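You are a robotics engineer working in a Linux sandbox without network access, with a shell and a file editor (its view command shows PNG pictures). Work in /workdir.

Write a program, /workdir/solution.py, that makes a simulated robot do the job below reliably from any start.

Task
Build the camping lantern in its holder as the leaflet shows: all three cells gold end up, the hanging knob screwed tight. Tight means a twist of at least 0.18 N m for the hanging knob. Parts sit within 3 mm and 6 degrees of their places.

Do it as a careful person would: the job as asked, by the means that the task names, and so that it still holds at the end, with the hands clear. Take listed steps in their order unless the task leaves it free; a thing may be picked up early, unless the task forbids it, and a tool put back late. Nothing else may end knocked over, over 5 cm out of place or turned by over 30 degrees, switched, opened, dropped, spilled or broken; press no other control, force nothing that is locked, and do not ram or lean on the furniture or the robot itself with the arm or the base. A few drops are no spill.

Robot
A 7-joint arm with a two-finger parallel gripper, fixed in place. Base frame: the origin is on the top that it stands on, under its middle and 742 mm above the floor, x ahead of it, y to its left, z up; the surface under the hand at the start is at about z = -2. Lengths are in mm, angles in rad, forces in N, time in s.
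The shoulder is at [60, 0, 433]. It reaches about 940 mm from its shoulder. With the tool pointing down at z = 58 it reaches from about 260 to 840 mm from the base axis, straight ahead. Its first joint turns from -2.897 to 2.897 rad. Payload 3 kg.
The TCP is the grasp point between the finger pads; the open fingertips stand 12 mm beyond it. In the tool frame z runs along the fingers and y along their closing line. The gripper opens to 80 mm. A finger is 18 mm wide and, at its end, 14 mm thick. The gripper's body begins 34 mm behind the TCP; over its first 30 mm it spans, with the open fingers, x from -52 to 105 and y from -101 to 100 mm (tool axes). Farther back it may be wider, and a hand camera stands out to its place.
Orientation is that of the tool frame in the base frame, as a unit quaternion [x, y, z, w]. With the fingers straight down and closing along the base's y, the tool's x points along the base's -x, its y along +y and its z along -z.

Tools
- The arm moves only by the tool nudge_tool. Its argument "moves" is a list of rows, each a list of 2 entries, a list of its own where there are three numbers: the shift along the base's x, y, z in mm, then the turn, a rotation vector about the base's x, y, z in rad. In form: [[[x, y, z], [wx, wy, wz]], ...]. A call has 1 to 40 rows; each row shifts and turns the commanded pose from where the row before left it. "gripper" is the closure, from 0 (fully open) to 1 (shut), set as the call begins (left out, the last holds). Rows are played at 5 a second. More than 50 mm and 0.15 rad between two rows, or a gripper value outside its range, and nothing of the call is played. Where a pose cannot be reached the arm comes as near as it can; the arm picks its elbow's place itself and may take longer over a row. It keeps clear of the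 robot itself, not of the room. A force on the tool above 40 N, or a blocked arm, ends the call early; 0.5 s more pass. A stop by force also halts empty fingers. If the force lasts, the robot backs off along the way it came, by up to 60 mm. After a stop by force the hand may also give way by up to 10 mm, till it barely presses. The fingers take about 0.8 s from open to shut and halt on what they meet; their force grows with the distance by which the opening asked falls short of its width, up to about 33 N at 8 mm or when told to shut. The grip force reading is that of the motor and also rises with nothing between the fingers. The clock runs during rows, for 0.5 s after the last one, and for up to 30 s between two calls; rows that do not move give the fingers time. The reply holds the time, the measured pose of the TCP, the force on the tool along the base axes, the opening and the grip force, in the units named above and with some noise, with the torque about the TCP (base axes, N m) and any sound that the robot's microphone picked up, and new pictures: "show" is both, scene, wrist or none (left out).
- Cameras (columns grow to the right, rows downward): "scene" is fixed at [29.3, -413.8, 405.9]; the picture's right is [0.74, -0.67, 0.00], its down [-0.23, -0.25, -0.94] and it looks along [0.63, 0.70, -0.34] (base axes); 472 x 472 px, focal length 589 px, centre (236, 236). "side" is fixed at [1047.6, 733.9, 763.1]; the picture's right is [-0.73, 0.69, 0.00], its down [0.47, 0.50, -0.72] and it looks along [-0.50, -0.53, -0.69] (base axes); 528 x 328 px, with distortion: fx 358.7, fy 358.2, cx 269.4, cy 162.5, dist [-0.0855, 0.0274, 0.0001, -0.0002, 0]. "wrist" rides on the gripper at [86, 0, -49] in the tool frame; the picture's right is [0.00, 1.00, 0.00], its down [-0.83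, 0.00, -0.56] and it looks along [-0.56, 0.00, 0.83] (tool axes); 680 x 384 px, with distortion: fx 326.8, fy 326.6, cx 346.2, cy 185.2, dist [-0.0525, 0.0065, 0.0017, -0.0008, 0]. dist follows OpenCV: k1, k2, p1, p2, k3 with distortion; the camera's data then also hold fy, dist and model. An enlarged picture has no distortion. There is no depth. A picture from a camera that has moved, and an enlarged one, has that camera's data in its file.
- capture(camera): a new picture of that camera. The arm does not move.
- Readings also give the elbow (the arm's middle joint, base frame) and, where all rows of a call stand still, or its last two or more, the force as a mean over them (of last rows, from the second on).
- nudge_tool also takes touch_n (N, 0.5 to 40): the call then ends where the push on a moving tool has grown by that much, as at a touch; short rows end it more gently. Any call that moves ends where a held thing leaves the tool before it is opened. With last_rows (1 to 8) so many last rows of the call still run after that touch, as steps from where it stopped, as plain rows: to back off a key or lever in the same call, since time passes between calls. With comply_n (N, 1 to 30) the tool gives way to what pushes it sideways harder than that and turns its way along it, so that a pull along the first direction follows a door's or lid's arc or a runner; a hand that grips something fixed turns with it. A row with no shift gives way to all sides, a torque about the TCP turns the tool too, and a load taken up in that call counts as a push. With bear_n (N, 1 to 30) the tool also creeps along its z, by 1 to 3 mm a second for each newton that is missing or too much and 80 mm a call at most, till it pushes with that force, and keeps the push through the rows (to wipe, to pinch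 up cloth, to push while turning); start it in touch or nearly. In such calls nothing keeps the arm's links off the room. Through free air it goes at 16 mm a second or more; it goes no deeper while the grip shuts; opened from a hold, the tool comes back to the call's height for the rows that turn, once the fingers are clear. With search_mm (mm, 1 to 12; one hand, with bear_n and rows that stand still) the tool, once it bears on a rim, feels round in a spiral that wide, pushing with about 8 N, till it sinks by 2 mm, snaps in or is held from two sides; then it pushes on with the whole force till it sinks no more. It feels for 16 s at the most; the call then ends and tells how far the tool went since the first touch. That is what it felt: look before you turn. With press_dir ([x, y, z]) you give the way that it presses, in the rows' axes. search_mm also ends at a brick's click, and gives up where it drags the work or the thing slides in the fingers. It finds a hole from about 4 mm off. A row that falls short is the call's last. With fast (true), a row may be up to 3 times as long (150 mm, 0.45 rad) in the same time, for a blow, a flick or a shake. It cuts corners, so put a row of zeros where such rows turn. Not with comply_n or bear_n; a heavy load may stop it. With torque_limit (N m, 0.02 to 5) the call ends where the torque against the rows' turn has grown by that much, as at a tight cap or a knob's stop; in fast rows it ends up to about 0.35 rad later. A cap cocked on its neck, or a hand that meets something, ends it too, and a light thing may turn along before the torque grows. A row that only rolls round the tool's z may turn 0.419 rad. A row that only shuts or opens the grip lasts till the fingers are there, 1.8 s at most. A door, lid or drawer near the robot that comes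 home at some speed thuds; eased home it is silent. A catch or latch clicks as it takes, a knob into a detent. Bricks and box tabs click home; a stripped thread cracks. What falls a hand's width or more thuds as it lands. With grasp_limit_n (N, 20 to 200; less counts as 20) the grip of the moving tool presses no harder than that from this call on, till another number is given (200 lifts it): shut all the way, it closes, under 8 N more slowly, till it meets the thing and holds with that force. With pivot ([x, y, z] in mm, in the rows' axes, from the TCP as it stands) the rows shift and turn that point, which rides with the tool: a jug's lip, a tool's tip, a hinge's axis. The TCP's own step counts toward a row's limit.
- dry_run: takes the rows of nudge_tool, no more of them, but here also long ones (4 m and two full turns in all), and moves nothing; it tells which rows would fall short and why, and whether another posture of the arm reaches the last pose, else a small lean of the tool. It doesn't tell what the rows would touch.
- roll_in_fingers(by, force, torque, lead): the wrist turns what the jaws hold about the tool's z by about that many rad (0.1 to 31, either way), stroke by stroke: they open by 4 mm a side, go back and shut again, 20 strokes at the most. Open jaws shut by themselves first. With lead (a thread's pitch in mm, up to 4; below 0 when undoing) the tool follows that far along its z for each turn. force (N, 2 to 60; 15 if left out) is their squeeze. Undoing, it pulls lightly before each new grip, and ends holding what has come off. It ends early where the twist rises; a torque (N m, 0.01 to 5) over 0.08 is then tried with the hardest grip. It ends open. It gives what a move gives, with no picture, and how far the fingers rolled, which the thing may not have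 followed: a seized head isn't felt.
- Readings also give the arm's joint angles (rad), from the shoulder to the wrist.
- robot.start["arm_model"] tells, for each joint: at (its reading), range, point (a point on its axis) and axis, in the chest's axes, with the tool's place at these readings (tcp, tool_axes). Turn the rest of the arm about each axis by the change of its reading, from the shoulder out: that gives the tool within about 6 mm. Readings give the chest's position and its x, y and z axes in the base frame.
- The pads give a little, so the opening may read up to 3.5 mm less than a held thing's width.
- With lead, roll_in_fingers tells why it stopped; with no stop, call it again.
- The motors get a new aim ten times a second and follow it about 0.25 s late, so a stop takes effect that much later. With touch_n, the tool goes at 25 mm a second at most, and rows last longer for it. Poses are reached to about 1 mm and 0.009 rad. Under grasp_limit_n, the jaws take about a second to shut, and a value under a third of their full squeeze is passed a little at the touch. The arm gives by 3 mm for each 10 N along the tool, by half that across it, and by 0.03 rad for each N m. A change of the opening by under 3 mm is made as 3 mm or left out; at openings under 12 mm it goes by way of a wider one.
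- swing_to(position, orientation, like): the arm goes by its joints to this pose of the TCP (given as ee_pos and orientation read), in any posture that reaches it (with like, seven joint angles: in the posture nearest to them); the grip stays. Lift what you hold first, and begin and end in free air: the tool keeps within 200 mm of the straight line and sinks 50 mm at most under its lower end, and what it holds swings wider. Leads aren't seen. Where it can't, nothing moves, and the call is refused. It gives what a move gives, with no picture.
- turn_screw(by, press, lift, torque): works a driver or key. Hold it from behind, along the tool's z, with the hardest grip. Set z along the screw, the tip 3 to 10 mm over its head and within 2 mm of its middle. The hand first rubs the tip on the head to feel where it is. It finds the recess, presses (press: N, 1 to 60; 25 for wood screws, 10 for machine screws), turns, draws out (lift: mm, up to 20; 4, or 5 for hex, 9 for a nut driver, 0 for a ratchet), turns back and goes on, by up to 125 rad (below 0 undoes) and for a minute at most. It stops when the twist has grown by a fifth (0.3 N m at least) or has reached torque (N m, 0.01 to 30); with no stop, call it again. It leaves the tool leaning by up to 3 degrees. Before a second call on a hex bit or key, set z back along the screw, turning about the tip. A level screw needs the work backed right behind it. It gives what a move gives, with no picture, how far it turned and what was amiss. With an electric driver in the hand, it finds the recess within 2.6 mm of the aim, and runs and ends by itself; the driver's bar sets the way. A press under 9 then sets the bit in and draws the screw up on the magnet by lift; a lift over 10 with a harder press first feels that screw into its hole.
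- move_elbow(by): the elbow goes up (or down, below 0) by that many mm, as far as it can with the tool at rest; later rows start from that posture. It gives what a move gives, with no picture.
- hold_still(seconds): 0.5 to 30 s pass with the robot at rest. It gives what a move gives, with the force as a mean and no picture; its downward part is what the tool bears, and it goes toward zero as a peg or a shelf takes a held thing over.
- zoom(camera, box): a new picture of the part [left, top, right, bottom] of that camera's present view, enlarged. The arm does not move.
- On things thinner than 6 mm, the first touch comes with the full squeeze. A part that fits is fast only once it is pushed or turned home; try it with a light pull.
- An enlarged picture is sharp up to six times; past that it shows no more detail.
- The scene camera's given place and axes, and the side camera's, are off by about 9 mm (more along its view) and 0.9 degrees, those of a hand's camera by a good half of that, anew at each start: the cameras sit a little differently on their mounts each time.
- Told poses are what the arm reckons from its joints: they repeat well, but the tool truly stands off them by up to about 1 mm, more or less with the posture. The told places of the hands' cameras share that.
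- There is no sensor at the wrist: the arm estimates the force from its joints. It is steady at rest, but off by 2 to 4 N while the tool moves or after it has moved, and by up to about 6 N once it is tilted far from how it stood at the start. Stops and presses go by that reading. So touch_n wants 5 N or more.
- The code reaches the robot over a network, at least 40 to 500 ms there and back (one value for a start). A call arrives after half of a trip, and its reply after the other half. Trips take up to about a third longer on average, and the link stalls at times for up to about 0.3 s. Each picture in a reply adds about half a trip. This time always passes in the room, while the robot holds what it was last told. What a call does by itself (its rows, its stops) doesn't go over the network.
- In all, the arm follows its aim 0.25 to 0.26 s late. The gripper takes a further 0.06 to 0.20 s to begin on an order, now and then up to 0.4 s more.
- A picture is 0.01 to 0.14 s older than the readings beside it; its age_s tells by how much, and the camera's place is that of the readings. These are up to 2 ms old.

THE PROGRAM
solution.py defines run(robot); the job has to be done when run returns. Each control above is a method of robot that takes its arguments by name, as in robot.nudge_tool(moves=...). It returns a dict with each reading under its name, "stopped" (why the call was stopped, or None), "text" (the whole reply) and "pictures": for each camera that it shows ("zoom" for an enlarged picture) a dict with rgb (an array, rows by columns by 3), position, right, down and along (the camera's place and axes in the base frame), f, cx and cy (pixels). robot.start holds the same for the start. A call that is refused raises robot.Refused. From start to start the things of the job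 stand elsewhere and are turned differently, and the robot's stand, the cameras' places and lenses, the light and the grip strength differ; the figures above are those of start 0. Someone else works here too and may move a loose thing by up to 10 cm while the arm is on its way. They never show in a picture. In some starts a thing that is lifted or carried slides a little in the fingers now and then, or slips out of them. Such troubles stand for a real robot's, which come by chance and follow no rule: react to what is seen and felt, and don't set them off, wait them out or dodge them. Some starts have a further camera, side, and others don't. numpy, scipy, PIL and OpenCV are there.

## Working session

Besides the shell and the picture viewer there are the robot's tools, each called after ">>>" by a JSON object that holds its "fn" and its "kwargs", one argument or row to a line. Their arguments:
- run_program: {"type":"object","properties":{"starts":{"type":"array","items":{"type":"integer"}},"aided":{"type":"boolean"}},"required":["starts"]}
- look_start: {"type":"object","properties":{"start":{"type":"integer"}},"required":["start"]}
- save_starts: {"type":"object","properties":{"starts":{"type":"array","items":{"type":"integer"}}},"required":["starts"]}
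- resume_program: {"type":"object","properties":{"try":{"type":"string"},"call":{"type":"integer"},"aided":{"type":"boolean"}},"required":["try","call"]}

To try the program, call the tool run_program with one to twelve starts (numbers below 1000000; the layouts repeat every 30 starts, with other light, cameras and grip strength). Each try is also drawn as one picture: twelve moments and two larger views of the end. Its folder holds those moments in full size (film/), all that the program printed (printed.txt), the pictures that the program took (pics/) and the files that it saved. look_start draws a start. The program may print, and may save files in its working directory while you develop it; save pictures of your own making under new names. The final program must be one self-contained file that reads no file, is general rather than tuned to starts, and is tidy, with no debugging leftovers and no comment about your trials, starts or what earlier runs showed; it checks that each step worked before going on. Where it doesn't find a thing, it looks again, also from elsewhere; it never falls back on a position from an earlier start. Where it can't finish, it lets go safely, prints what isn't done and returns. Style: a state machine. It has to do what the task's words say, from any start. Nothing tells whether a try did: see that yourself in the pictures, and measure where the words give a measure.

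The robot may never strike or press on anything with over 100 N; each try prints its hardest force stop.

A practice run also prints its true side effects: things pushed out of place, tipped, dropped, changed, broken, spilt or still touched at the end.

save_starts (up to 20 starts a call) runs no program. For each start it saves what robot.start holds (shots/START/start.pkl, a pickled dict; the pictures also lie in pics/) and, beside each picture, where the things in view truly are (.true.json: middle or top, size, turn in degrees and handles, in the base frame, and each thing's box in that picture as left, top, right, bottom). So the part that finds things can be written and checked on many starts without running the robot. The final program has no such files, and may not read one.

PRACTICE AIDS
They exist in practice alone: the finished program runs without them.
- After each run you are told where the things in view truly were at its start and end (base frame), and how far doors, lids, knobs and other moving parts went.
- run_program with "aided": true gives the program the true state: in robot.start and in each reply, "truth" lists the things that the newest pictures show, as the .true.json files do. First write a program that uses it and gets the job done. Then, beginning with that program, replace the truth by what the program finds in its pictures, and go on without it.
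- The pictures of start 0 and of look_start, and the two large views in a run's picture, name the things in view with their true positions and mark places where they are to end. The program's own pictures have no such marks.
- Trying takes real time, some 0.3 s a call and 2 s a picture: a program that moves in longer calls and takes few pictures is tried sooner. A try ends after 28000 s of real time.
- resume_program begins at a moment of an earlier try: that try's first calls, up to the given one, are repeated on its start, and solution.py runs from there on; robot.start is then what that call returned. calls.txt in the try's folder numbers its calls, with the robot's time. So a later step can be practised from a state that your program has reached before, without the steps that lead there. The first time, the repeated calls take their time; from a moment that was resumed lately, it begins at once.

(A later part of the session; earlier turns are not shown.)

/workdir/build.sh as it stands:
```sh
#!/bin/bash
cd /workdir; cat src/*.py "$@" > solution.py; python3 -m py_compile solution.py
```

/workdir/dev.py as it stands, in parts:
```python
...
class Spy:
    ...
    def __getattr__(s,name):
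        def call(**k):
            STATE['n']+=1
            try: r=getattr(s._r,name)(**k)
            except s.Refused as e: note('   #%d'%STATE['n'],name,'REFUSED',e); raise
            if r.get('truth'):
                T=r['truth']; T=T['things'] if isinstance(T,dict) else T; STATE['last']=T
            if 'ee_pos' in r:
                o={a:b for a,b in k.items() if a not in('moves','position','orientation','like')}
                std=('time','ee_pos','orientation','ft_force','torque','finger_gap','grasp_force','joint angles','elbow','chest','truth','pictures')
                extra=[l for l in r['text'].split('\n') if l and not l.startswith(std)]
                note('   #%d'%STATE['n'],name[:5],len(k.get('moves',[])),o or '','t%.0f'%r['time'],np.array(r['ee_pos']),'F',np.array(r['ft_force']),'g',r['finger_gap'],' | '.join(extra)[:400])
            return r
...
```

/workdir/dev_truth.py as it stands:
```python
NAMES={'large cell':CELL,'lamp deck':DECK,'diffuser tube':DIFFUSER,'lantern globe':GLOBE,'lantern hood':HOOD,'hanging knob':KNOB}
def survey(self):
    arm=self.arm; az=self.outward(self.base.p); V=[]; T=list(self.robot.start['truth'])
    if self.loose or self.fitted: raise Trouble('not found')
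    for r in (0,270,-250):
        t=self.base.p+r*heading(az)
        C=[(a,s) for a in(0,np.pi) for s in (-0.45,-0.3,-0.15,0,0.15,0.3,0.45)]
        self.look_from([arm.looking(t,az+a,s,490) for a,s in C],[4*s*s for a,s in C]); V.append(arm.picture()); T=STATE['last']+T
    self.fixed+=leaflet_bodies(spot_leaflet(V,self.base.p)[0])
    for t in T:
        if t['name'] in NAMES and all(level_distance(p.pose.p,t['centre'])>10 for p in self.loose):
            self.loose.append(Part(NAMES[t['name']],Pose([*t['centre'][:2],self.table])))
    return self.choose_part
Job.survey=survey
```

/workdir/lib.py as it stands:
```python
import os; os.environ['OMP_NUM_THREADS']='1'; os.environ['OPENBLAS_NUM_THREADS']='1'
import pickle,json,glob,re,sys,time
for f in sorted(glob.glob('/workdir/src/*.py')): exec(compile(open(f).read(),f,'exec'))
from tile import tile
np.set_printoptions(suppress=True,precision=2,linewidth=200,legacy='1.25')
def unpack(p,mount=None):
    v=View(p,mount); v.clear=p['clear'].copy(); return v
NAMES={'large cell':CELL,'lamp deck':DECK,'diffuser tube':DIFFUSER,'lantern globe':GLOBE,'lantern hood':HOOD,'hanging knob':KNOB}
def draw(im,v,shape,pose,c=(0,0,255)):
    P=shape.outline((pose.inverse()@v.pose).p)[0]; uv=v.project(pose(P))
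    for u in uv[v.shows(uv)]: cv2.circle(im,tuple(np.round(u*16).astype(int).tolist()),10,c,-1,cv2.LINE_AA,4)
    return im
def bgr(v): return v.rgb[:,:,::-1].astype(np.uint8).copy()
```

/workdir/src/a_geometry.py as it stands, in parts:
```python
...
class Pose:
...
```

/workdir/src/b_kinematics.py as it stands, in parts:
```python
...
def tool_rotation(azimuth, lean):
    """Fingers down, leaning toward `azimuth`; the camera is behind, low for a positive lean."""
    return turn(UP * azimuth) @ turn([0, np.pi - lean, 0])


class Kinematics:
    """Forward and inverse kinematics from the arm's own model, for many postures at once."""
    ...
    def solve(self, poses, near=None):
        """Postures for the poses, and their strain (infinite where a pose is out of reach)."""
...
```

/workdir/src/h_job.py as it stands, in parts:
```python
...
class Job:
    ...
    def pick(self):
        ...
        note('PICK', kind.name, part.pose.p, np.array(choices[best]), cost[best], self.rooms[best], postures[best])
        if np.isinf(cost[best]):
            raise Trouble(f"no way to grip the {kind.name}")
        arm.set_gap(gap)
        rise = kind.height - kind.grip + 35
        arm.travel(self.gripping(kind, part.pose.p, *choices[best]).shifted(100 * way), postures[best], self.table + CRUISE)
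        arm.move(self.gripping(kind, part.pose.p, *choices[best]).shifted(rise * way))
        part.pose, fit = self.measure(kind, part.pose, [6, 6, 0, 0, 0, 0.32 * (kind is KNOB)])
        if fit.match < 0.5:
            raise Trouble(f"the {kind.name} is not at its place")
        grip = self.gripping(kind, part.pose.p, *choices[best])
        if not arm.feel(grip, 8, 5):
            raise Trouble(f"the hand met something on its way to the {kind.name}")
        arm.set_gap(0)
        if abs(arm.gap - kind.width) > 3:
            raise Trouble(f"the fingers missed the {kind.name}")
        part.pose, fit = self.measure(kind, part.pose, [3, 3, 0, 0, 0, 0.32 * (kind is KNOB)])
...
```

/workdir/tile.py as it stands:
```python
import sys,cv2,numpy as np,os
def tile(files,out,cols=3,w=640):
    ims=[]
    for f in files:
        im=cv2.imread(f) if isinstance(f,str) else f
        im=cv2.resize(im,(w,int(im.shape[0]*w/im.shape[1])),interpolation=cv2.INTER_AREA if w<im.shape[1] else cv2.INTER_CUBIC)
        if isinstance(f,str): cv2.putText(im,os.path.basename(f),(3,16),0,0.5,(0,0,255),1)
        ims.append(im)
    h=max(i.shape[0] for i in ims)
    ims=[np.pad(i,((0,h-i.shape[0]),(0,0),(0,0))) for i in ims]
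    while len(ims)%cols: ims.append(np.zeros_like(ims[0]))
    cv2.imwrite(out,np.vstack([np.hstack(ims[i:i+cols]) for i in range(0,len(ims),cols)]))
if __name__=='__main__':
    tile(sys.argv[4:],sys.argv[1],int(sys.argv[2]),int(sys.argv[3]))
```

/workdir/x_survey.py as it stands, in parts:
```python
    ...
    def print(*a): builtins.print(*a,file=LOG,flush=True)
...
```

```bash
cd /workdir && sed -n '/STATE choose/,$p' runs/009_start9/log.txt | cut -c1-260; grep -v '^   #' runs/009_start1/log.txt; tail -5 runs/009_start2/log.txt; python3 tile.py pics/t.png 6 260 runs/009_start9/m*.jpg runs/009_start2/m*.jpg
```

```text
STATE choose_part
STATE pick
PICK cell [ 80.   612.    -4.19] [4.71 0.7 ] 2.66 7.44 [ 1.54  1.33  0.01  0.9  -0.03  1.61 -3.16]
   #36 nudge 2 {'gripper': 0.375} t47 [143.1 334.9 397.4] F [-1.4  0.4 -0.5] g 50.0 mean force: [-1.52, 0.31, -0.76] | joints allow a turn about the tool's z of: [2.094, -3.665]
   #37 nudge 31  t54 [ 80.6 613.2 295.3] F [-0.5 -1.6 -1.6] g 50.0 joints allow a turn about the tool's z of: [5.585, -0.524]
   #38 swing 0  t55 [ 79.6 614.1 295.8] F [-1.  -0.8 -0.3] g 50.0 
   #39 nudge 4  t56 [ 79.9 614.2 142.1] F [-0.5 -0.7 -0.4] g 50.0 joints allow a turn about the tool's z of: [5.585, -0.524]
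   #40 nudge 2  t57 [ 80.  614.2  82.5] F [-0.2 -0.3 -0.7] g 50.0 joints allow a turn about the tool's z of: [5.585, -0.524]
  see 41 cell [ 80.02 611.21  -4.19] d(fwd,left,up) [0.79 0.02 0.  ] tilt [0. 0.] m0.61 w0.21 s1.00
   #42 nudge 8 {'touch_n': 8} t60 [ 80.  613.5  42.9] F [-1.6  0.5  0.5] g 50.0 joints allow a turn about the tool's z of: [5.411, -0.524]
   #43 nudge 2 {'gripper': 1.0} t61 [ 80.1 613.4  42.8] F [-1.4  0.3  0.5] g 25.1 mean force: [-1.53, 0.4, 0.44] | joints allow a turn about the tool's z of: [5.411, -0.524]
  see 44 cell [ 80.02 610.29  -4.19] d(fwd,left,up) [0.92 0.   0.  ] tilt [0. 0.] m0.60 w0.00 s0.71
  see 45 cell [ 80.06 608.29  -4.82] d(fwd,left,up) [ 2.    0.05 -0.63] tilt [-0.24 -0.25] m0.62 w0.00 s0.71
   #46 nudge 5  t63 [ 79.9 613.2 142.7] F [ 0.5  1.  -1.5] g 25.1 joints allow a turn about the tool's z of: [5.585, -0.524]
STATE fit
PLANS [(2.94, 2.09, 10.2), (1.69, 4.19, 10.2), (inf, 0.0, -39.3)]
   #47 nudge 4  t64 [ 79.9 613.1 296.4] F [-0.2 -0.3 -2.3] g 25.1 joints allow a turn about the tool's z of: [5.585, -0.524]
   #48 nudge 22  t69 [205.9 515.4 295.6] F [-0.3 -0.2 -1. ] g 25.1 joints allow a turn about the tool's z of: [4.014, -1.571]
   #49 swing 0  t73 [205.4 516.3 296.1] F [ 0.3 -0.4 -1.6] g 25.1 
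   #50 nudge 5  t75 [206.1 516.4 118.5] F [ 1.  -1.  -1.3] g 25.1 joints allow a turn about the tool's z of: [6.283, -5.061]
  see 51 cell [204.2  519.77  71.45] d(fwd,left,up) [ 0.91 -0.11 -0.18] tilt [-2.83 -0.18] m0.98 w0.93 s0.71
   #52 nudge 22 {'touch_n': 7} t80 [206.2 515.9  64.7] F [-0.6 -1.4  0.7] g 25.1 joints allow a turn about the tool's z of: [5.061, -3.665] | stopped in row 21: the force on the tool changed by as much as was asked; the commanded pose now lies on the row's lin
DOWN False [ 0.43 -0.32 22.02] [-0.6 -1.4  0.7]
   #54 nudge 2 {'gripper': 0.575} t81 [206.2 515.9  64.7] F [-0.8 -1.7  0.1] g 34.2 mean force: [-0.5, -1.61, 0.3] | joints allow a turn about the tool's z of: [5.061, -3.665]
   #55 nudge 4  t82 [205.9 515.8 114.7] F [ 1.7 -0.5 -2. ] g 34.2 joints allow a turn about the tool's z of: [5.061, -5.061]
  see 56 cell [204.84 518.22  15.14] d(fwd,left,up) [-0.76 -0.26  0.32] tilt [0. 0.] m0.40 w0.00 s1.00
STATE choose_part
STATE pick
PICK cell [124.   655.    -4.19] [0.52 0.7 ] 3.24 7.32 [ 2.26  1.23 -0.73  1.82 -0.11  0.11  1.58]
   #57 nudge 2 {'gripper': 0.375} t85 [205.7 515.8 114.3] F [ 1.8 -0.5 -2.5] g 50.1 mean force: [1.78, -0.66, -2.25] | joints allow a turn about the tool's z of: [5.061, -5.061]
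   #58 nudge 5  t86 [206.  515.7 295.6] F [ 1.1 -0.7 -1.6] g 50.1 joints allow a turn about the tool's z of: [4.014, -3.491]
   #59 nudge 14  t92 [121.8 654.6 295.7] F [ 1.3  0.1 -0.5] g 50.1 joints allow a turn about the tool's z of: [0.349, -5.585]
   #60 swing_to REFUSED it found no way there; nothing moved
   #61 nudge 4  t93 [121.8 654.3 141.6] F [ 1.8  0.9 -0.3] g 50.1 joints allow a turn about the tool's z of: [0.175, -5.76]
   #62 nudge 2  t94 [121.9 655.1  81.9] F [0.6 0.7 0.7] g 50.1 joints allow a turn about the tool's z of: [0.0, -5.934]
  see 63 cell [124.33 655.82  -4.19] d(fwd,left,up) [0.69 0.55 0.  ] tilt [0. 0.] m0.66 w0.21 s1.00
   #64 nudge 8 {'touch_n': 8} t96 [121.8 655.3  42.8] F [1.8 1.7 0.5] g 50.1 joints allow a turn about the tool's z of: [0.0, -5.934]
   #65 nudge 2 {'gripper': 1.0} t98 [122.3 655.4  42.4] F [ 0.9  0.4 -1. ] g 25.1 mean force: [0.92, 0.79, -0.67] | joints allow a turn about the tool's z of: [0.0, -5.934]
  see 66 cell [125.22 657.02  -4.19] d(fwd,left,up) [1.37 0.59 0.  ] tilt [0. 0.] m0.59 w0.00 s0.68
  see 67 cell [125.89 657.44  -4.53] d(fwd,left,up) [ 0.79  0.03 -0.34] tilt [ 0.31 -0.23] m0.59 w0.00 s0.71
   #68 nudge 5  t100 [122.1 655.1 142.8] F [ 0.6  0.4 -2.3] g 25.1 joints allow a turn about the tool's z of: [0.175, -5.76]
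STATE fit
PLANS [(2.35, 4.45, 10.3), (inf, 0.0, -38.8)]
   #69 nudge 4  t101 [122.4 655.  296.6] F [ 1.4  0.2 -1.6] g 25.1 joints allow a turn about the tool's z of: [0.349, -5.585]
   #70 nudge 33  t108 [201.8 559.7 296.1] F [-1.2 -1.3 -1.2] g 25.1 joints allow a turn about the tool's z of: [5.061, -1.222]
   #71 swing 0  t111 [201.4 558.3 295.7] F [-0.9 -1.1 -3.1] g 25.1 
   #72 nudge 5  t113 [201.4 558.8 118.3] F [-0.5 -0.4 -1. ] g 25.1 joints allow a turn about the tool's z of: [5.585, -0.873]
  see 73 cell [200.48 554.97  71.19] d(fwd,left,up) [ 0.69  0.07 -0.57] tilt [-2.57 -0.37] m0.96 w0.90 s0.69
   #74 nudge 22 {'touch_n': 7} t116 [201.7 557.5  94.7] F [-2.7 -0.6 -0.5] g 25.1 joints allow a turn about the tool's z of: [5.585, -0.873] | stopped in row 10: the force on the tool changed by as much as was asked; the commanded pose now lies on the row's li
DOWN False [ 0.09 -0.75 52.36] [-2.7 -0.6 -0.5]
   #75 nudge 3 {'bear_n': 8, 'search_mm': 4, 'press_dir': [0, 0, -1]} t120 [200.9 557.   64.7] F [-0.2 -0.3  0. ] g 25.1 mean force: [-0.84, -1.27, 2.34] | joints allow a turn about the tool's z of: [5.585, -0.698] | the tool went since the first touch: [-1.0,
SEARCH [-0.59 -1.56 22.38] [-0.2 -0.3  0. ]
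   #77 nudge 2 {'gripper': 0.575} t121 [200.9 557.1  64.7] F [-0.4 -0.4 -0.2] g 34.0 mean force: [-0.42, -0.34, -0.34] | joints allow a turn about the tool's z of: [5.585, -0.698]
   #78 nudge 4  t122 [201.1 556.4 114.2] F [-0.4 -0.1 -1.6] g 34.2 joints allow a turn about the tool's z of: [5.585, -0.873]
  see 79 cell [200.39 554.67  15.  ] d(fwd,left,up) [ 0.38 -0.33  0.19] tilt [0. 0.] m0.36 w0.00 s1.00
STATE choose_part
STATE pick
PICK cell [134.   807.    -4.19] [0.52 0.7 ] 2.68 8.74 [ 1.7   1.44 -0.29  0.88 -0.63  0.63  1.66]
   #80 nudge 2 {'gripper': 0.375} t125 [201.2 556.8 114.4] F [ 0.1 -0.1 -1. ] g 50.1 mean force: [0.09, -0.08, -1.08] | joints allow a turn about the tool's z of: [5.585, -0.873]
   #81 nudge 5  t126 [200.9 557.  295.7] F [-0.7  0.  -2. ] g 50.1 joints allow a turn about the tool's z of: [5.76, -0.698]
   #82 nudge 33  t134 [132.4 804.5 296.1] F [ 0.1 -0.9 -1.1] g 50.1 joints allow a turn about the tool's z of: [0.349, -5.236]
   #83 swing 0  t137 [132.4 806.3 296.1] F [ 0.9  0.2 -0.3] g 50.1 
   #84 nudge 4  t138 [132.  805.4 141.9] F [0.1 0.6 0.2] g 50.1 joints allow a turn about the tool's z of: [1.047, -5.411]
   #85 nudge 2  t139 [131.9 805.8  81.9] F [ 0.5 -0.2  0. ] g 50.1 joints allow a turn about the tool's z of: [0.349, -5.411]
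  see 86 cell [134.5  806.79  -4.19] d(fwd,left,up) [ 0.33 -0.43  0.  ] tilt [0. 0.] m0.69 w0.21 s1.00
   #87 nudge 8 {'touch_n': 8} t142 [132.9 806.1  42.3] F [ 1.3  0.3 -0.9] g 50.1 joints allow a turn about the tool's z of: [0.349, -5.411]
   #88 nudge 2 {'gripper': 1.0} t143 [132.8 806.2  42.3] F [ 1.1  0.6 -0.7] g 25.1 mean force: [1.1, 0.69, -0.75] | joints allow a turn about the tool's z of: [0.349, -5.411]
  see 89 cell [134.47 806.89  -4.19] d(fwd,left,up) [0.03 0.1  0.  ] tilt [0. 0.] m0.46 w0.00 s0.67
  see 90 cell [136.6  808.55  -5.19] d(fwd,left,up) [ 2.67  0.37 -1.  ] tilt [ 0.16 -0.29] m0.54 w0.00 s0.71
   #91 nudge 5  t145 [133.3 806.3 142.5] F [-0.4 -0.3 -1.7] g 25.1 joints allow a turn about the tool's z of: [1.047, -5.411]
STATE fit
PLANS [(inf, 0.0, -38.8)]
TROUBLE no way to fit the cell
STATE find_holder
CAL [-1.2 -6.2  7.5] [-4.86  9.45 -6.59] [528.39 135.62  -4.13] 0.99
STATE survey
STATE choose_part
STATE pick
PICK cell [622.    53.    -4.13] [2.62 0.7 ] 1.91 10.27 [-0.04  1.06  0.04  1.45  0.3   1.27 -2.81]
  see 43 cell [619.94  54.1   -4.13] d(fwd,left,up) [2.33 0.07 0.  ] tilt [0. 0.] m0.51 w0.12 s1.00
  see 46 cell [617.32  54.75  -4.13] d(fwd,left,up) [2.6  0.74 0.  ] tilt [0. 0.] m0.45 w0.00 s0.71
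  see 47 cell [617.7   54.68  -3.85] d(fwd,left,up) [-0.37 -0.13  0.28] tilt [-0.92  0.3 ] m0.47 w0.00 s0.70
STATE fit
PLANS [(1.55, 2.88, 10.9), (2.72, 4.19, 7.4), (inf, 0.0, 7.4)]
  see 53 cell [528.7  158.09  72.56] d(fwd,left,up) [-0.68 -0.86  0.23] tilt [-1.22  0.71] m0.76 w0.00 s0.69
DOWN False [ 0.13  0.36 53.77] [-3.6  0.8  1.3]
SEARCH [-2.34 -4.1  22.74] [-5.   2.1  0.7]
  see 59 cell [529.17 156.46  15.49] d(fwd,left,up) [-0.07  0.42  0.63] tilt [0. 0.] m0.42 w0.00 s1.00
STATE choose_part
STATE pick
PICK cell [632.   253.    -4.13] [3.93 0.7 ] 0.34 43.7 [ 0.45  1.37  0.06  0.83 -0.25  1.62 -3.37]
  see 66 cell [631.44 251.69  -4.13] d(fwd,left,up) [1.32 0.53 0.  ] tilt [0. 0.] m0.74 w0.21 s1.00
  see 69 cell [629.48 249.76  -4.13] d(fwd,left,up) [ 2.75 -0.04  0.  ] tilt [0. 0.] m0.54 w0.00 s0.70
  see 70 cell [631.57 251.88  -3.26] d(fwd,left,up) [-2.97 -0.01  0.87] tilt [-0.19 -0.08] m0.72 w0.00 s0.67
STATE fit
PLANS [(2.43, 2.09, 7.8), (inf, 0.0, -4.3)]
  see 76 cell [547.34 122.72  72.37] d(fwd,left,up) [-2.07  0.32  1.27] tilt [-3.75  0.03] m0.75 w0.00 s0.67
DOWN False [ 0.74 -0.13 53.53] [ 0.3 -1.9  0.6]
SEARCH [-2.43  4.63 22.39] [ 2.1 -1.3  0.6]
  see 82 cell [545.62 125.58  15.85] d(fwd,left,up) [1.07 0.27 0.98] tilt [0. 0.] m0.44 w0.00 s1.00
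STATE choose_part
STATE pick
PICK cell [675.    43.    -4.13] [2.88 0.7 ] 0.08 44.8 [-0.    1.32  0.02  0.93  0.15  1.57 -2.92]
  see 89 cell [672.94  43.5   -4.13] d(fwd,left,up) [2.12 0.05 0.  ] tilt [0. 0.] m0.75 w0.30 s1.00
  see 92 cell [671.03  43.99  -4.13] d(fwd,left,up) [1.97 0.02 0.  ] tilt [0. 0.] m0.63 w0.00 s0.70
  see 93 cell [673.37  43.45  -3.35] d(fwd,left,up) [-2.4  -0.08  0.78] tilt [-0.5   0.13] m0.73 w0.00 s0.69
STATE fit
PLANS [(inf, 0.0, -4.2)]
TROUBLE no way to fit the cell
   #38 swing 0  t61 [197.9 680.6 296.3] F [-3.1  1.   3.6] g 50.0 
   #39 nudge 4  t62 [198.2 681.2 141.8] F [-3.5  1.3  2.1] g 50.0 joints allow a turn about the tool's z of: [4.189, -2.443]
   #40 nudge 2  t64 [197.9 681.2  81.8] F [-2.1  0.4  1.3] g 50.0 joints allow a turn about the tool's z of: [4.363, -2.443]
  see 41 cell [199.56 679.11  -4.38] d(fwd,left,up) [-4.53  0.73  0.  ] tilt [0. 0.] m0.36 w0.00 s1.00
TROUBLE the cell is not at its place
```

View /workdir/pics/t.png

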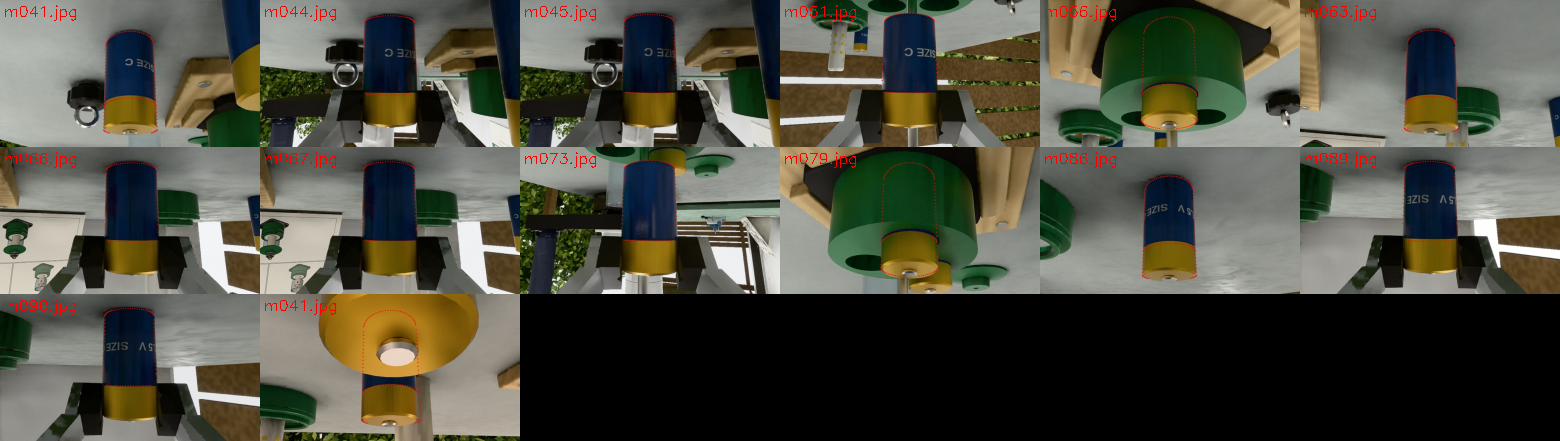

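```bash
cd /workdir; python3 - <<'E'
from lib import *
S=pickle.load(open('shots/1/start.pkl','rb')); K=Kinematics(S); print(K.low,K.high,K.points)
rng=np.random.default_rng(0)
for name,p,a0 in (('s1',[510,125,65],0.52),('s9',[171,534,65],0.09)):
  for da in(-.52,-.26,0,.26,.52):
    P=Pose(p,tool_rotation(a0+da,.7)); q,c=K.solve([P])
    seeds=rng.uniform(K.low,K.high,(300,7)); q2,c2=K.solve([P]*300,seeds); q2,c2=K.solve([P]*300,q2); k=c2.argmin()
    print(name,da,q[0],c,q2[k],round(c2[k],2),np.isfinite(c2).mean())
E
python3 tile.py pics/t.png 2 700 runs/009_start9/m051.jpg runs/009_start9/m086.jpg runs/009_start9/m089.jpg runs/009_start9/m056.jpg
```

```text
[-2.86 -1.73 -2.86  0.1  -2.86 -0.58 -3.65] [2.86 1.73 2.86 3.04 2.86 3.12 2.08] [[ 60.   -0.1 433.2]
 [ 60.   -0.1 433.2]
 [ 43.4  -4.3 748.8]
 [122.3  19.3 753.2]
 [387.   97.7 473.8]
 [387.   97.7 473.8]
 [471.4 122.6 366.8]]
s1 -0.52 [ 0.84  0.94 -0.38  2.58  0.15 -0.54  0.57] [inf] [ 0.36  0.62 -0.05  2.34 -2.78  0.52 -3.2 ] 1.67 0.39666666666666667
s1 -0.26 [ 0.3   0.86 -0.02  2.61  0.01 -0.54  0.02] [inf] [ 1.58  1.19 -0.9   2.41  2.81  0.72 -1.78] 2.6 0.26666666666666666
s1 0 [-0.25  0.93  0.35  2.58 -0.14 -0.54 -0.52] [inf] [ 0.8   0.69 -0.45  2.38  2.7   0.65 -2.66] 1.59 0.3
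s1 0.26 [-0.64  1.06  0.62  2.55 -0.16 -0.54 -1.03] [inf] [ 0.27  0.62 -0.04  2.34  2.43  0.57 -2.94] 0.89 0.35
s1 0.52 [-0.88  1.13  0.81  2.52  0.04 -0.4  -1.55] [1.57] [ 0.17  0.63  0.02  2.33  2.09  0.58 -2.9 ] 0.66 0.52
s9 -0.52 [ 2.33  1.12 -0.78  1.92  0.2   0.73  2.  ] [1.51] [ 2.46  1.27 -0.91  1.91  0.49  0.79  1.81] 1.15 0.33
s9 -0.26 [ 2.41  1.14 -0.82  2.04  0.23  0.5   1.8 ] [0.94] [ 2.48  1.21 -0.87  2.03  0.4   0.53  1.69] 0.84 0.33666666666666667
s9 0 [ 2.45  1.15 -0.82  2.15  0.26  0.25  1.6 ] [0.68] [ 2.45  1.14 -0.82  2.15  0.24  0.25  1.62] 0.68 0.20333333333333334
s9 0.26 [ 2.41  1.12 -0.8   2.24  0.08 -0.02  1.54] [0.64] [ 2.44  1.15 -0.78  2.23  0.36 -0.01  1.32] 0.63 0.21
s9 0.52 [ 2.34  1.12 -0.75  2.3   0.11 -0.29  1.29] [1.04] [ 2.25  1.07 -0.57  2.24  0.69 -0.31  0.7 ] 0.94 0.4533333333333333
```

View /workdir/pics/t.png

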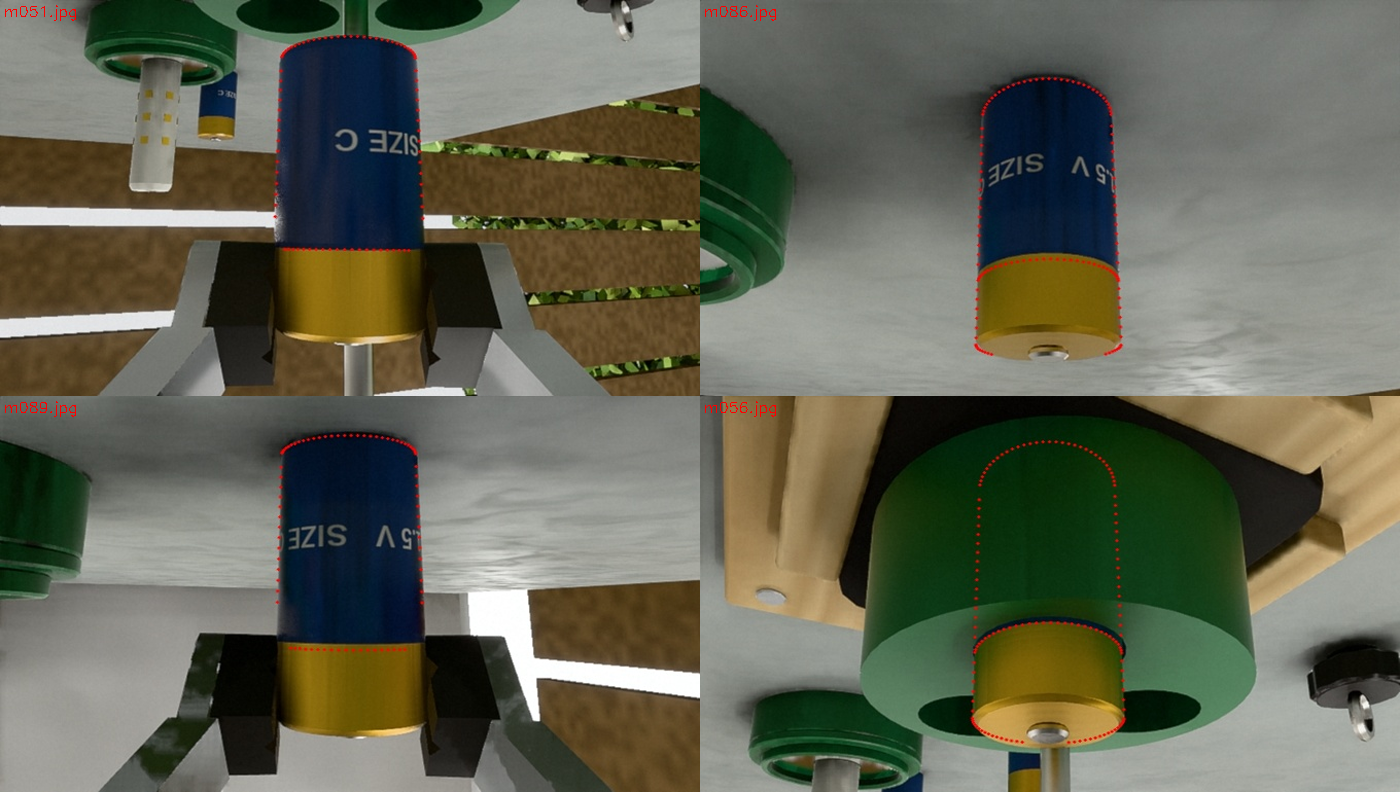

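```bash
cd /workdir && cat > dev_x.py <<'E'
ORDER=ORDER[3:]
_rate=Job.rate
def rate(self,poses,gap,without=None,way=None):
    if self.held is not None:
        keep=self.fixed,self.fitted; self.fixed=[b for b in self.fixed if not(isinstance(b,Post) and b.radius==3)]; self.fitted=[]
        r=_rate(self,poses,gap,without,way); self.fixed,self.fitted=keep; return r
    return _rate(self,poses,gap,without,way)
Job.rate=rate
E
sed -i "s/'chest','truth','pictures')/'chest','truth','pictures','joints allow','mean force')/" dev.py; sed -i "s/' | '.join(extra)\[:400\]/' | '.join(extra).replace('the force on the tool changed by as much as was asked','touch').split('; the commanded')[0][:500]/" dev.py
sed -i 's/if fit.match < 0.5:/if fit.match < 0.2:/' src/h_job.py; ./build.sh dev.py dev_truth.py dev_x.py
```

```text
(no output)
```

>>> {"fn": "run_program", "kwargs": {
  "starts": [9,1,3],
  "aided": true
}}

```text
start 9: the program ran to its end; ended at 354 s after 152 calls; force stops 0; side effects: none; picture: runs/010_start9/film.png
truly, at the start (base frame, mm): large cell middle [80.0, 612.0, 21.0], turned 117.0 degrees; large cell middle [134.0, 807.0, 21.0], turned -54.0 degrees; large cell middle [124.0, 655.0, 21.0], turned 108.0 degrees; lamp deck middle [193.0, 727.0, 41.0], turned 12.0 degrees; diffuser tube middle [326.0, 446.0, 29.0], turned -133.0 degrees; lantern globe middle [115.0, 351.0, 31.0], turned -163.0 degrees; lantern hood middle [243.0, 321.0, 6.0], turned 74.0 degrees; hanging knob middle [49.0, 555.0, 13.0], turned 163.0 degrees; lantern base middle [192.0, 536.0, 89.0], turned -85.0 degrees; lantern leaflet middle [514.0, 531.0, 128.0], turned -85.0 degrees
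truly, at the end (base frame, mm): large cell middle [80.0, 612.0, 21.0], turned 117.0 degrees; large cell middle [134.0, 807.0, 21.0], turned -54.0 degrees; large cell middle [124.0, 655.0, 21.0], turned 108.0 degrees; lamp deck middle [192.0, 535.0, 95.0], turned 14.0 degrees; diffuser tube middle [192.0, 535.0, 105.0], turned -118.0 degrees; lantern globe middle [192.0, 536.0, 107.0], turned -163.0 degrees; lantern hood middle [192.0, 535.0, 152.0], turned 90.0 degrees; hanging knob middle [192.0, 536.0, 179.0], turned 120.0 degrees; lantern base middle [192.0, 536.0, 89.0], turned -83.0 degrees; lantern leaflet middle [514.0, 531.0, 128.0], turned -85.0 degrees

start 1: the program ran to its end; ended at 117 s after 89 calls; force stops 0; side effects: none; picture: runs/010_start1/film.png
truly, at the start (base frame, mm): large cell middle [632.0, 253.0, 21.0], turned -58.0 degrees; large cell middle [622.0, 53.0, 21.0], turned -33.0 degrees; large cell middle [675.0, 43.0, 21.0], turned -165.0 degrees; lamp deck middle [820.0, 171.0, 41.0], turned 81.0 degrees; diffuser tube middle [552.0, 48.0, 30.0], turned -33.0 degrees; lantern globe middle [495.0, 266.0, 31.0], turned -128.0 degrees; lantern hood middle [230.0, 268.0, 6.0], turned -18.0 degrees; hanging knob middle [382.0, 235.0, 13.0], turned -47.0 degrees; lantern base middle [529.0, 135.0, 90.0], turned 179.0 degrees; lantern leaflet middle [467.0, -156.0, 129.0], turned 169.0 degrees
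truly, at the end (base frame, mm): large cell middle [632.0, 253.0, 21.0], turned -58.0 degrees; large cell middle [622.0, 53.0, 21.0], turned -33.0 degrees; large cell middle [675.0, 43.0, 21.0], turned -165.0 degrees; lamp deck middle [529.0, 136.0, 95.0], turned 81.0 degrees; diffuser tube middle [528.0, 135.0, 106.0], turned -17.0 degrees; lantern globe middle [550.0, 249.0, 31.0], turned -128.0 degrees; lantern hood middle [230.0, 268.0, 6.0], turned -18.0 degrees; hanging knob middle [382.0, 235.0, 13.0], turned -47.0 degrees; lantern base middle [529.0, 135.0, 90.0], turned 179.0 degrees; lantern leaflet middle [467.0, -156.0, 129.0], turned 169.0 degrees
the globe is not at its place

start 3: the program ran to its end; ended at 56 s after 41 calls; force stops 0; side effects: none; picture: runs/010_start3/film.png
truly, at the start (base frame, mm): large cell middle [213.0, 532.0, 25.0], turned -5.0 degrees; large cell middle [123.0, 324.0, 25.0], turned 30.0 degrees; large cell middle [28.0, 431.0, 25.0], turned -59.0 degrees; lamp deck middle [-150.0, 330.0, 45.0], turned 175.0 degrees; diffuser tube middle [243.0, 641.0, 33.0], turned -21.0 degrees; lantern globe middle [3.0, 333.0, 35.0], turned 148.0 degrees; lantern hood middle [-17.0, 705.0, 10.0], turned -160.0 degrees; hanging knob middle [218.0, 796.0, 17.0], turned -14.0 degrees; lantern base middle [74.0, 545.0, 93.0], turned 88.0 degrees; lantern leaflet middle [-198.0, 631.0, 132.0], turned 87.0 degrees
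truly, at the end (base frame, mm): large cell middle [213.0, 532.0, 25.0], turned -5.0 degrees; large cell middle [123.0, 324.0, 25.0], turned 30.0 degrees; large cell middle [28.0, 431.0, 25.0], turned -59.0 degrees; lamp deck middle [-86.0, 305.0, 45.0], turned 174.0 degrees; diffuser tube middle [243.0, 641.0, 33.0], turned -21.0 degrees; lantern globe middle [3.0, 333.0, 35.0], turned 148.0 degrees; lantern hood middle [-17.0, 705.0, 10.0], turned -160.0 degrees; hanging knob middle [218.0, 796.0, 17.0], turned -14.0 degrees; lantern leaflet middle [-198.0, 631.0, 132.0], turned 87.0 degrees; lantern base middle [74.0, 545.0, 93.0], turned 88.0 degrees
the lamp deck is not at its place
```

```bash
cd /workdir && sed -n '/STATE choose/,$p' runs/010_start9/log.txt | grep -v STATE | grep -E -v '^   #[0-9]+ (nudge [0-9]+  t|swing|nudge 2 ..gripper)' | cut -c1-420; grep -v -E '^   #|STATE' runs/010_start1/log.txt; python3 tile.py pics/t.png 5 300 runs/010_start9/m*.jpg
```

```text
PICK lamp deck [193.   727.    -4.13] [1.57 0.  ] 0.07 64.85 [ 1.39  1.1  -0.    1.25 -0.    0.79 -0.18]
  see 41 lamp deck [193.25 726.91  -4.13] d(fwd,left,up) [-0.09 -0.25  0.  ] tilt [0. 0.] m0.93 w0.83 s1.00
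   #42 nudge 8 {'touch_n': 8} t56 [193.3 727.1  86.2] F [-0.5 -1.  -0.9] g 44.0 
  see 44 lamp deck [193.02 727.39  -4.13] d(fwd,left,up) [0.48 0.23 0.  ] tilt [0. 0.] m0.95 w0.95 s0.95
  see 45 lamp deck [193.13 727.25  -3.85] d(fwd,left,up) [-0.14 -0.1   0.28] tilt [-0.15  0.15] m0.92 w0.88 s0.95
PLANS [(0.02, 1.57, 93.0)]
  see 51 lamp deck [193.02 535.76 178.04] d(fwd,left,up) [ 0.15 -0.76 -0.03] tilt [-0.02  0.16] m0.87 w0.63 s0.95
   #52 nudge 40 {'touch_n': 7} t72 [192.3 535.3 148.3] F [ 0.4 -0.7 -1. ] g 19.9 
   #53 nudge 5 {'touch_n': 7} t74 [192.5 535.5 139.7] F [ 0.9 -0.2 -0.2] g 19.9 stopped in row 5: touch
DOWN False [-0.1   0.2  53.71] [ 0.9 -0.2 -0.2]
  see 57 lamp deck [192.54 535.91  49.76] d(fwd,left,up) [ 0.1  -0.38 -0.1 ] tilt [0. 0.] m0.69 w0.00 s1.00
PICK diffuser tube [326.   446.    -4.13] [2.62 0.  ] 0.05 52.92 [ 1.03  0.68 -0.    2.23 -0.    0.23 -1.59]
  see 64 diffuser tube [325.64 445.2   -4.13] d(fwd,left,up) [-0.09  0.88  0.  ] tilt [0. 0.] m0.95 w0.78 s1.00
   #65 nudge 8 {'touch_n': 8} t88 [326.1 445.   63.2] F [0.7 0.5 0. ] g 53.9 
  see 67 diffuser tube [325.69 445.14  -4.13] d(fwd,left,up) [-0.07  0.02  0.  ] tilt [0. 0.] m0.78 w0.00 s0.82
  see 68 diffuser tube [326.24 445.08  -3.03] d(fwd,left,up) [-0.5  -0.22  1.1 ] tilt [-0.52  0.28] m0.76 w0.56 s0.80
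PLANS [(0.0, 2.88, 91.8)]
  see 74 diffuser tube [192.83 536.18 163.1 ] d(fwd,left,up) [-0.66 -0.43  0.97] tilt [-0.53  0.39] m0.73 w0.48 s0.80
   #75 nudge 33 {'touch_n': 7} t104 [192.4 536.  139.3] F [-0.6  0.2  1.9] g 28.6 stopped in row 33: touch
DOWN False [-0.5  -0.29 75.57] [-0.6  0.2  1.9]
  see 79 diffuser tube [193.06 535.79  72.93] d(fwd,left,up) [-0.87 -0.21  2.07] tilt [0. 0.] m0.69 w0.12 s1.00
PICK globe [115.   351.    -4.13] [2.36 0.  ] 0.15 45.87 [ 1.41  0.53 -0.    2.73  0.   -0.12 -0.94]
  see 86 globe [114.65 350.13  -4.13] d(fwd,left,up) [-0.37  0.86  0.  ] tilt [0. 0.] m0.93 w0.82 s1.00
   #87 nudge 8 {'touch_n': 8} t118 [115.2 350.4  64.4] F [ 1.1  1.2 -1.2] g 79.9 
  see 89 globe [114.69 350.11  -4.13] d(fwd,left,up) [-0.04 -0.01  0.  ] tilt [0. 0.] m1.00 w1.00 s0.68
  see 90 globe [114.76 350.14  -4.14] d(fwd,left,up) [-0.03 -0.07 -0.01] tilt [0.28 0.14] m1.00 w1.00 s0.69
PLANS [(0.01, 2.36, 92.8)]
  see 96 globe [192.43 536.56  97.36] d(fwd,left,up) [ 0.22 -0.49 -0.08] tilt [-0.26  0.12] m0.83 w0.69 s0.69
   #97 nudge 11 {'touch_n': 7} t129 [193.1 536.4 140.4] F [ 0.5 -1.1 -0.5] g 57.1 stopped in row 11: touch
DOWN False [ 0.28  0.55 75.66] [ 0.5 -1.1 -0.5]
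  see 101 globe [192.47 536.53  71.06] d(fwd,left,up) [ 0.29 -0.74  0.19] tilt [0. 0.] m0.72 w0.49 s1.00
PICK hood [243.   321.    -4.13] [1.57 0.  ] 0.24 61.0 [ 1.05  0.72 -0.    2.61  0.   -0.18 -0.52]
  see 108 hood [242.72 320.84  -4.13] d(fwd,left,up) [-0.16  0.28  0.  ] tilt [0. 0.] m0.97 w0.90 s1.00
   #109 nudge 8 {'touch_n': 8} t143 [243.  321.   17.2] F [ 0.7 -0.8 -0.5] g 58.1 
  see 111 hood [242.54 320.66  -4.13] d(fwd,left,up) [-0.17  0.19  0.  ] tilt [0. 0.] m0.90 w0.80 s0.77
  see 112 hood [242.5  320.99  -4.36] d(fwd,left,up) [ 0.32  0.04 -0.23] tilt [-0.42  0.03] m0.94 w0.88 s0.76
PLANS [(0.01, 1.83, 114.7)]
  see 118 hood [193.13 535.86 192.18] d(fwd,left,up) [ 0.3  -0.45 -0.53] tilt [-0.32  0.1 ] m0.99 w0.97 s0.76
   #119 nudge 20 {'touch_n': 7} t156 [192.4 536.4 174.3] F [-0.3 -0.7 -0.2] g 34.3 stopped in row 16: touch
DOWN False [ -0.31   0.31 157.64] [-0.3 -0.7 -0.2]
   #120 nudge 3 {'bear_n': 8, 'search_mm': 4, 'press_dir': [0, 0, -1]} t159 [192.7 535.7 162.4] F [-0.6  0.5  0.6] g 34.3 the tool went since the first touch: [0.1, -0.9, -12.1] | stopped in row 3: it sank and bears again, or is held from two sides
SEARCH [  0.01  -0.35 145.74] [-0.6  0.5  0.6]
  see 124 hood [192.38 536.08 141.21] d(fwd,left,up) [ 0.21 -0.29  0.34] tilt [0. 0.] m0.78 w0.44 s1.00
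PICK hanging knob [ 49.   555.    -4.13] [0.26 0.  ] 1.62 10.86 [ 1.59  0.88 -0.    2.03 -0.    0.24  1.33]
  see 131 hanging knob [ 48.29 554.83  -4.13] d(fwd,left,up) [-0.73  0.02  0.  ] tilt [0. 0.] m0.46 w0.41 s1.00
   #132 nudge 12 {'touch_n': 8} t175 [ 47.5 554.5  11.5] F [ 0.8 -0.2  0.8] g 54.3 
  see 134 hanging knob [ 49.53 555.58  -4.13] d(fwd,left,up) [1.39 0.41 0.  ] tilt [0. 0.] m0.72 w0.58 s0.66
  see 135 hanging knob [ 49.24 555.47  -3.98] d(fwd,left,up) [-0.3  -0.04  0.15] tilt [0.32 0.38] m0.71 w0.58 s0.66
PLANS [(0.0, 0.0, 129.9)]
  see 141 hanging knob [190.68 535.43 193.73] d(fwd,left,up) [-1.59 -0.27  1.16] tilt [ 0.71 -0.23] m0.88 w0.83 s0.65
   #142 nudge 13 {'touch_n': 7} t188 [190.7 535.8 183.6] F [-0.2  0.6  0.4] g 30.4 stopped in row 11: touch
DOWN False [  0.71   0.7  171.8 ] [-0.2  0.6  0.4]
   #144 roll_ 0 {'by': 25, 'force': 20, 'torque': 0.3, 'lead': 1.0} t250 [191.8 535.4 181.1] F [ 0.  -0.4 -1.4] g 47.6 fingers rolled: 16.581 | strokes: 6
   #146 roll_ 0 {'by': 25, 'force': 20, 'torque': 0.3, 'lead': 1.0} t314 [191.4 534.9 178.9] F [ 1.  -1.6  0. ] g 47.6 fingers rolled: 15.708 | strokes: 6
   #148 roll_ 0 {'by': 25, 'force': 20, 'torque': 0.3, 'lead': 1.0} t351 [192.  535.5 177.4] F [-0.3 -0.3 -0.2] g 46.9 fingers rolled: 5.445 | strokes: 4 | stopped: the twist at the wrist rose to the torque asked for
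CAL [-2.14 -6.37  6.9 ] [-5.84 11.92 -7.18] [528.49 135.41  -3.43] 0.99
PICK lamp deck [820.   171.    -3.43] [0.26 0.  ] 0.13 124.98 [ 0.22  1.3  -0.    0.87 -0.    0.98 -0.04]
  see 43 lamp deck [819.88 171.17  -3.43] d(fwd,left,up) [-0.08  0.2   0.  ] tilt [0. 0.] m0.95 w0.90 s1.00
  see 46 lamp deck [820.67 170.73  -3.43] d(fwd,left,up) [ 0.65 -0.63  0.  ] tilt [0. 0.] m0.96 w0.97 s0.92
  see 47 lamp deck [820.59 170.8   -3.22] d(fwd,left,up) [-0.06  0.09  0.21] tilt [-0.18 -0.23] m0.96 w0.97 s0.91
PLANS [(0.06, 0.26, 80.7)]
  see 53 lamp deck [527.66 134.93 178.77] d(fwd,left,up) [-0.45  0.04  0.26] tilt [-0.16 -0.24] m0.93 w0.86 s0.91
DOWN False [ 0.51  0.41 53.54] [-1.3  0.3  0.1]
  see 59 lamp deck [529.02 135.93  50.1 ] d(fwd,left,up) [ 0.65  0.37 -0.47] tilt [0. 0.] m0.68 w0.05 s1.00
PICK diffuser tube [552.    48.    -3.43] [2.36 0.  ] 0.43 23.53 [ 0.1   0.65 -0.    2.31 -0.    0.18 -2.26]
  see 66 diffuser tube [552.67  48.16  -3.43] d(fwd,left,up) [-0.36 -0.59  0.  ] tilt [0. 0.] m0.86 w0.70 s1.00
  see 69 diffuser tube [552.84  48.3   -3.43] d(fwd,left,up) [-0.02 -0.21  0.  ] tilt [0. 0.] m0.89 w0.81 s0.62
  see 70 diffuser tube [552.71  48.32  -3.74] d(fwd,left,up) [ 0.1   0.08 -0.31] tilt [ 0.47 -0.21] m0.93 w0.89 s0.62
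PLANS [(0.0, 2.62, 91.7)]
  see 76 diffuser tube [528.31 135.63 161.91] d(fwd,left,up) [ 0.52 -0.04 -0.58] tilt [0.82 0.04] m0.89 w0.84 s0.65
DOWN False [ 0.15  0.73 75.92] [-1.9 -0.5  0.2]
  see 81 diffuser tube [529.4  135.38  73.56] d(fwd,left,up) [-0.8  -0.43  2.  ] tilt [0. 0.] m0.62 w0.03 s1.00
PICK globe [495.   266.    -3.43] [2.62 0.  ] 0.11 33.0 [ 0.55  0.67 -0.    2.26 -0.    0.21 -2.07]
  see 88 globe [496.2  259.11  -3.43] d(fwd,left,up) [-4.49  5.37  0.  ] tilt [0. 0.] m0.11 w0.02 s1.00
TROUBLE the globe is not at its place
```

View /workdir/pics/t.png

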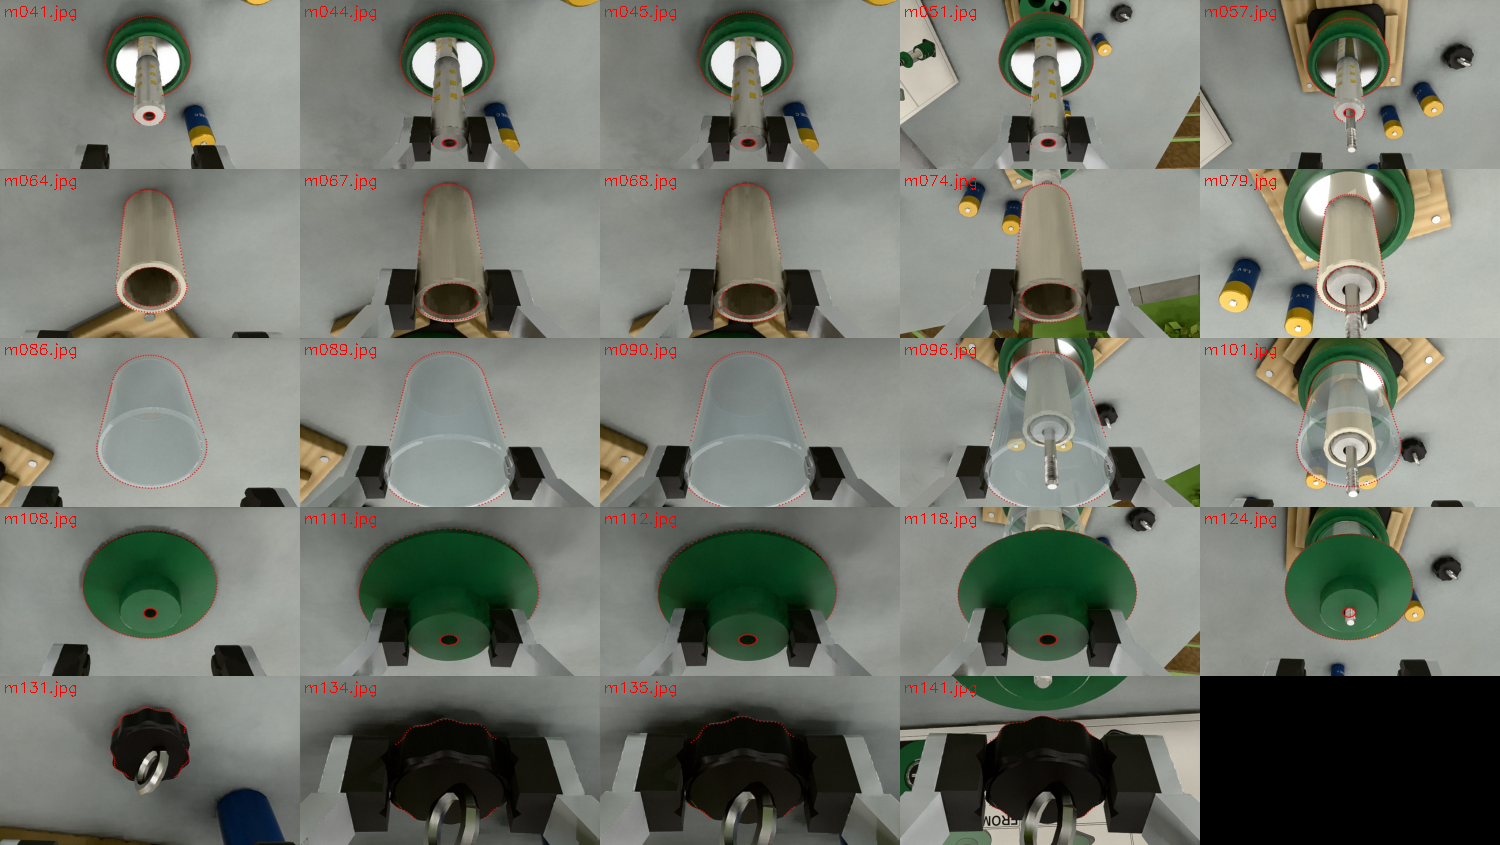

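```bash
cd /workdir; python3 -c "
import cv2; im=cv2.imread('runs/010_start9/film.png'); print(im.shape); h=im.shape[0]; cv2.imwrite('pics/t.png',im[int(h*.6):])"; tail -22 runs/010_start9/calls.txt | cut -c1-200; cat runs/010_start9/printed.txt | tail
```

```text
(1000, 1280, 3)
131 172.2 s zoom
132 175.2 s nudge_tool
133 176.5 s nudge_tool
134 176.6 s zoom
135 176.7 s zoom
136 178.3 s nudge_tool
137 179.9 s nudge_tool
138 182.0 s nudge_tool
139 183.8 s swing_to
140 184.9 s nudge_tool
141 185.0 s zoom
142 187.8 s nudge_tool
143 187.8 s zoom
144 250.0 s roll_in_fingers
145 250.1 s zoom
146 314.0 s roll_in_fingers
147 314.1 s zoom
148 351.2 s roll_in_fingers
149 351.3 s zoom
150 352.5 s nudge_tool
151 353.5 s nudge_tool
152 353.5 s zoom
```

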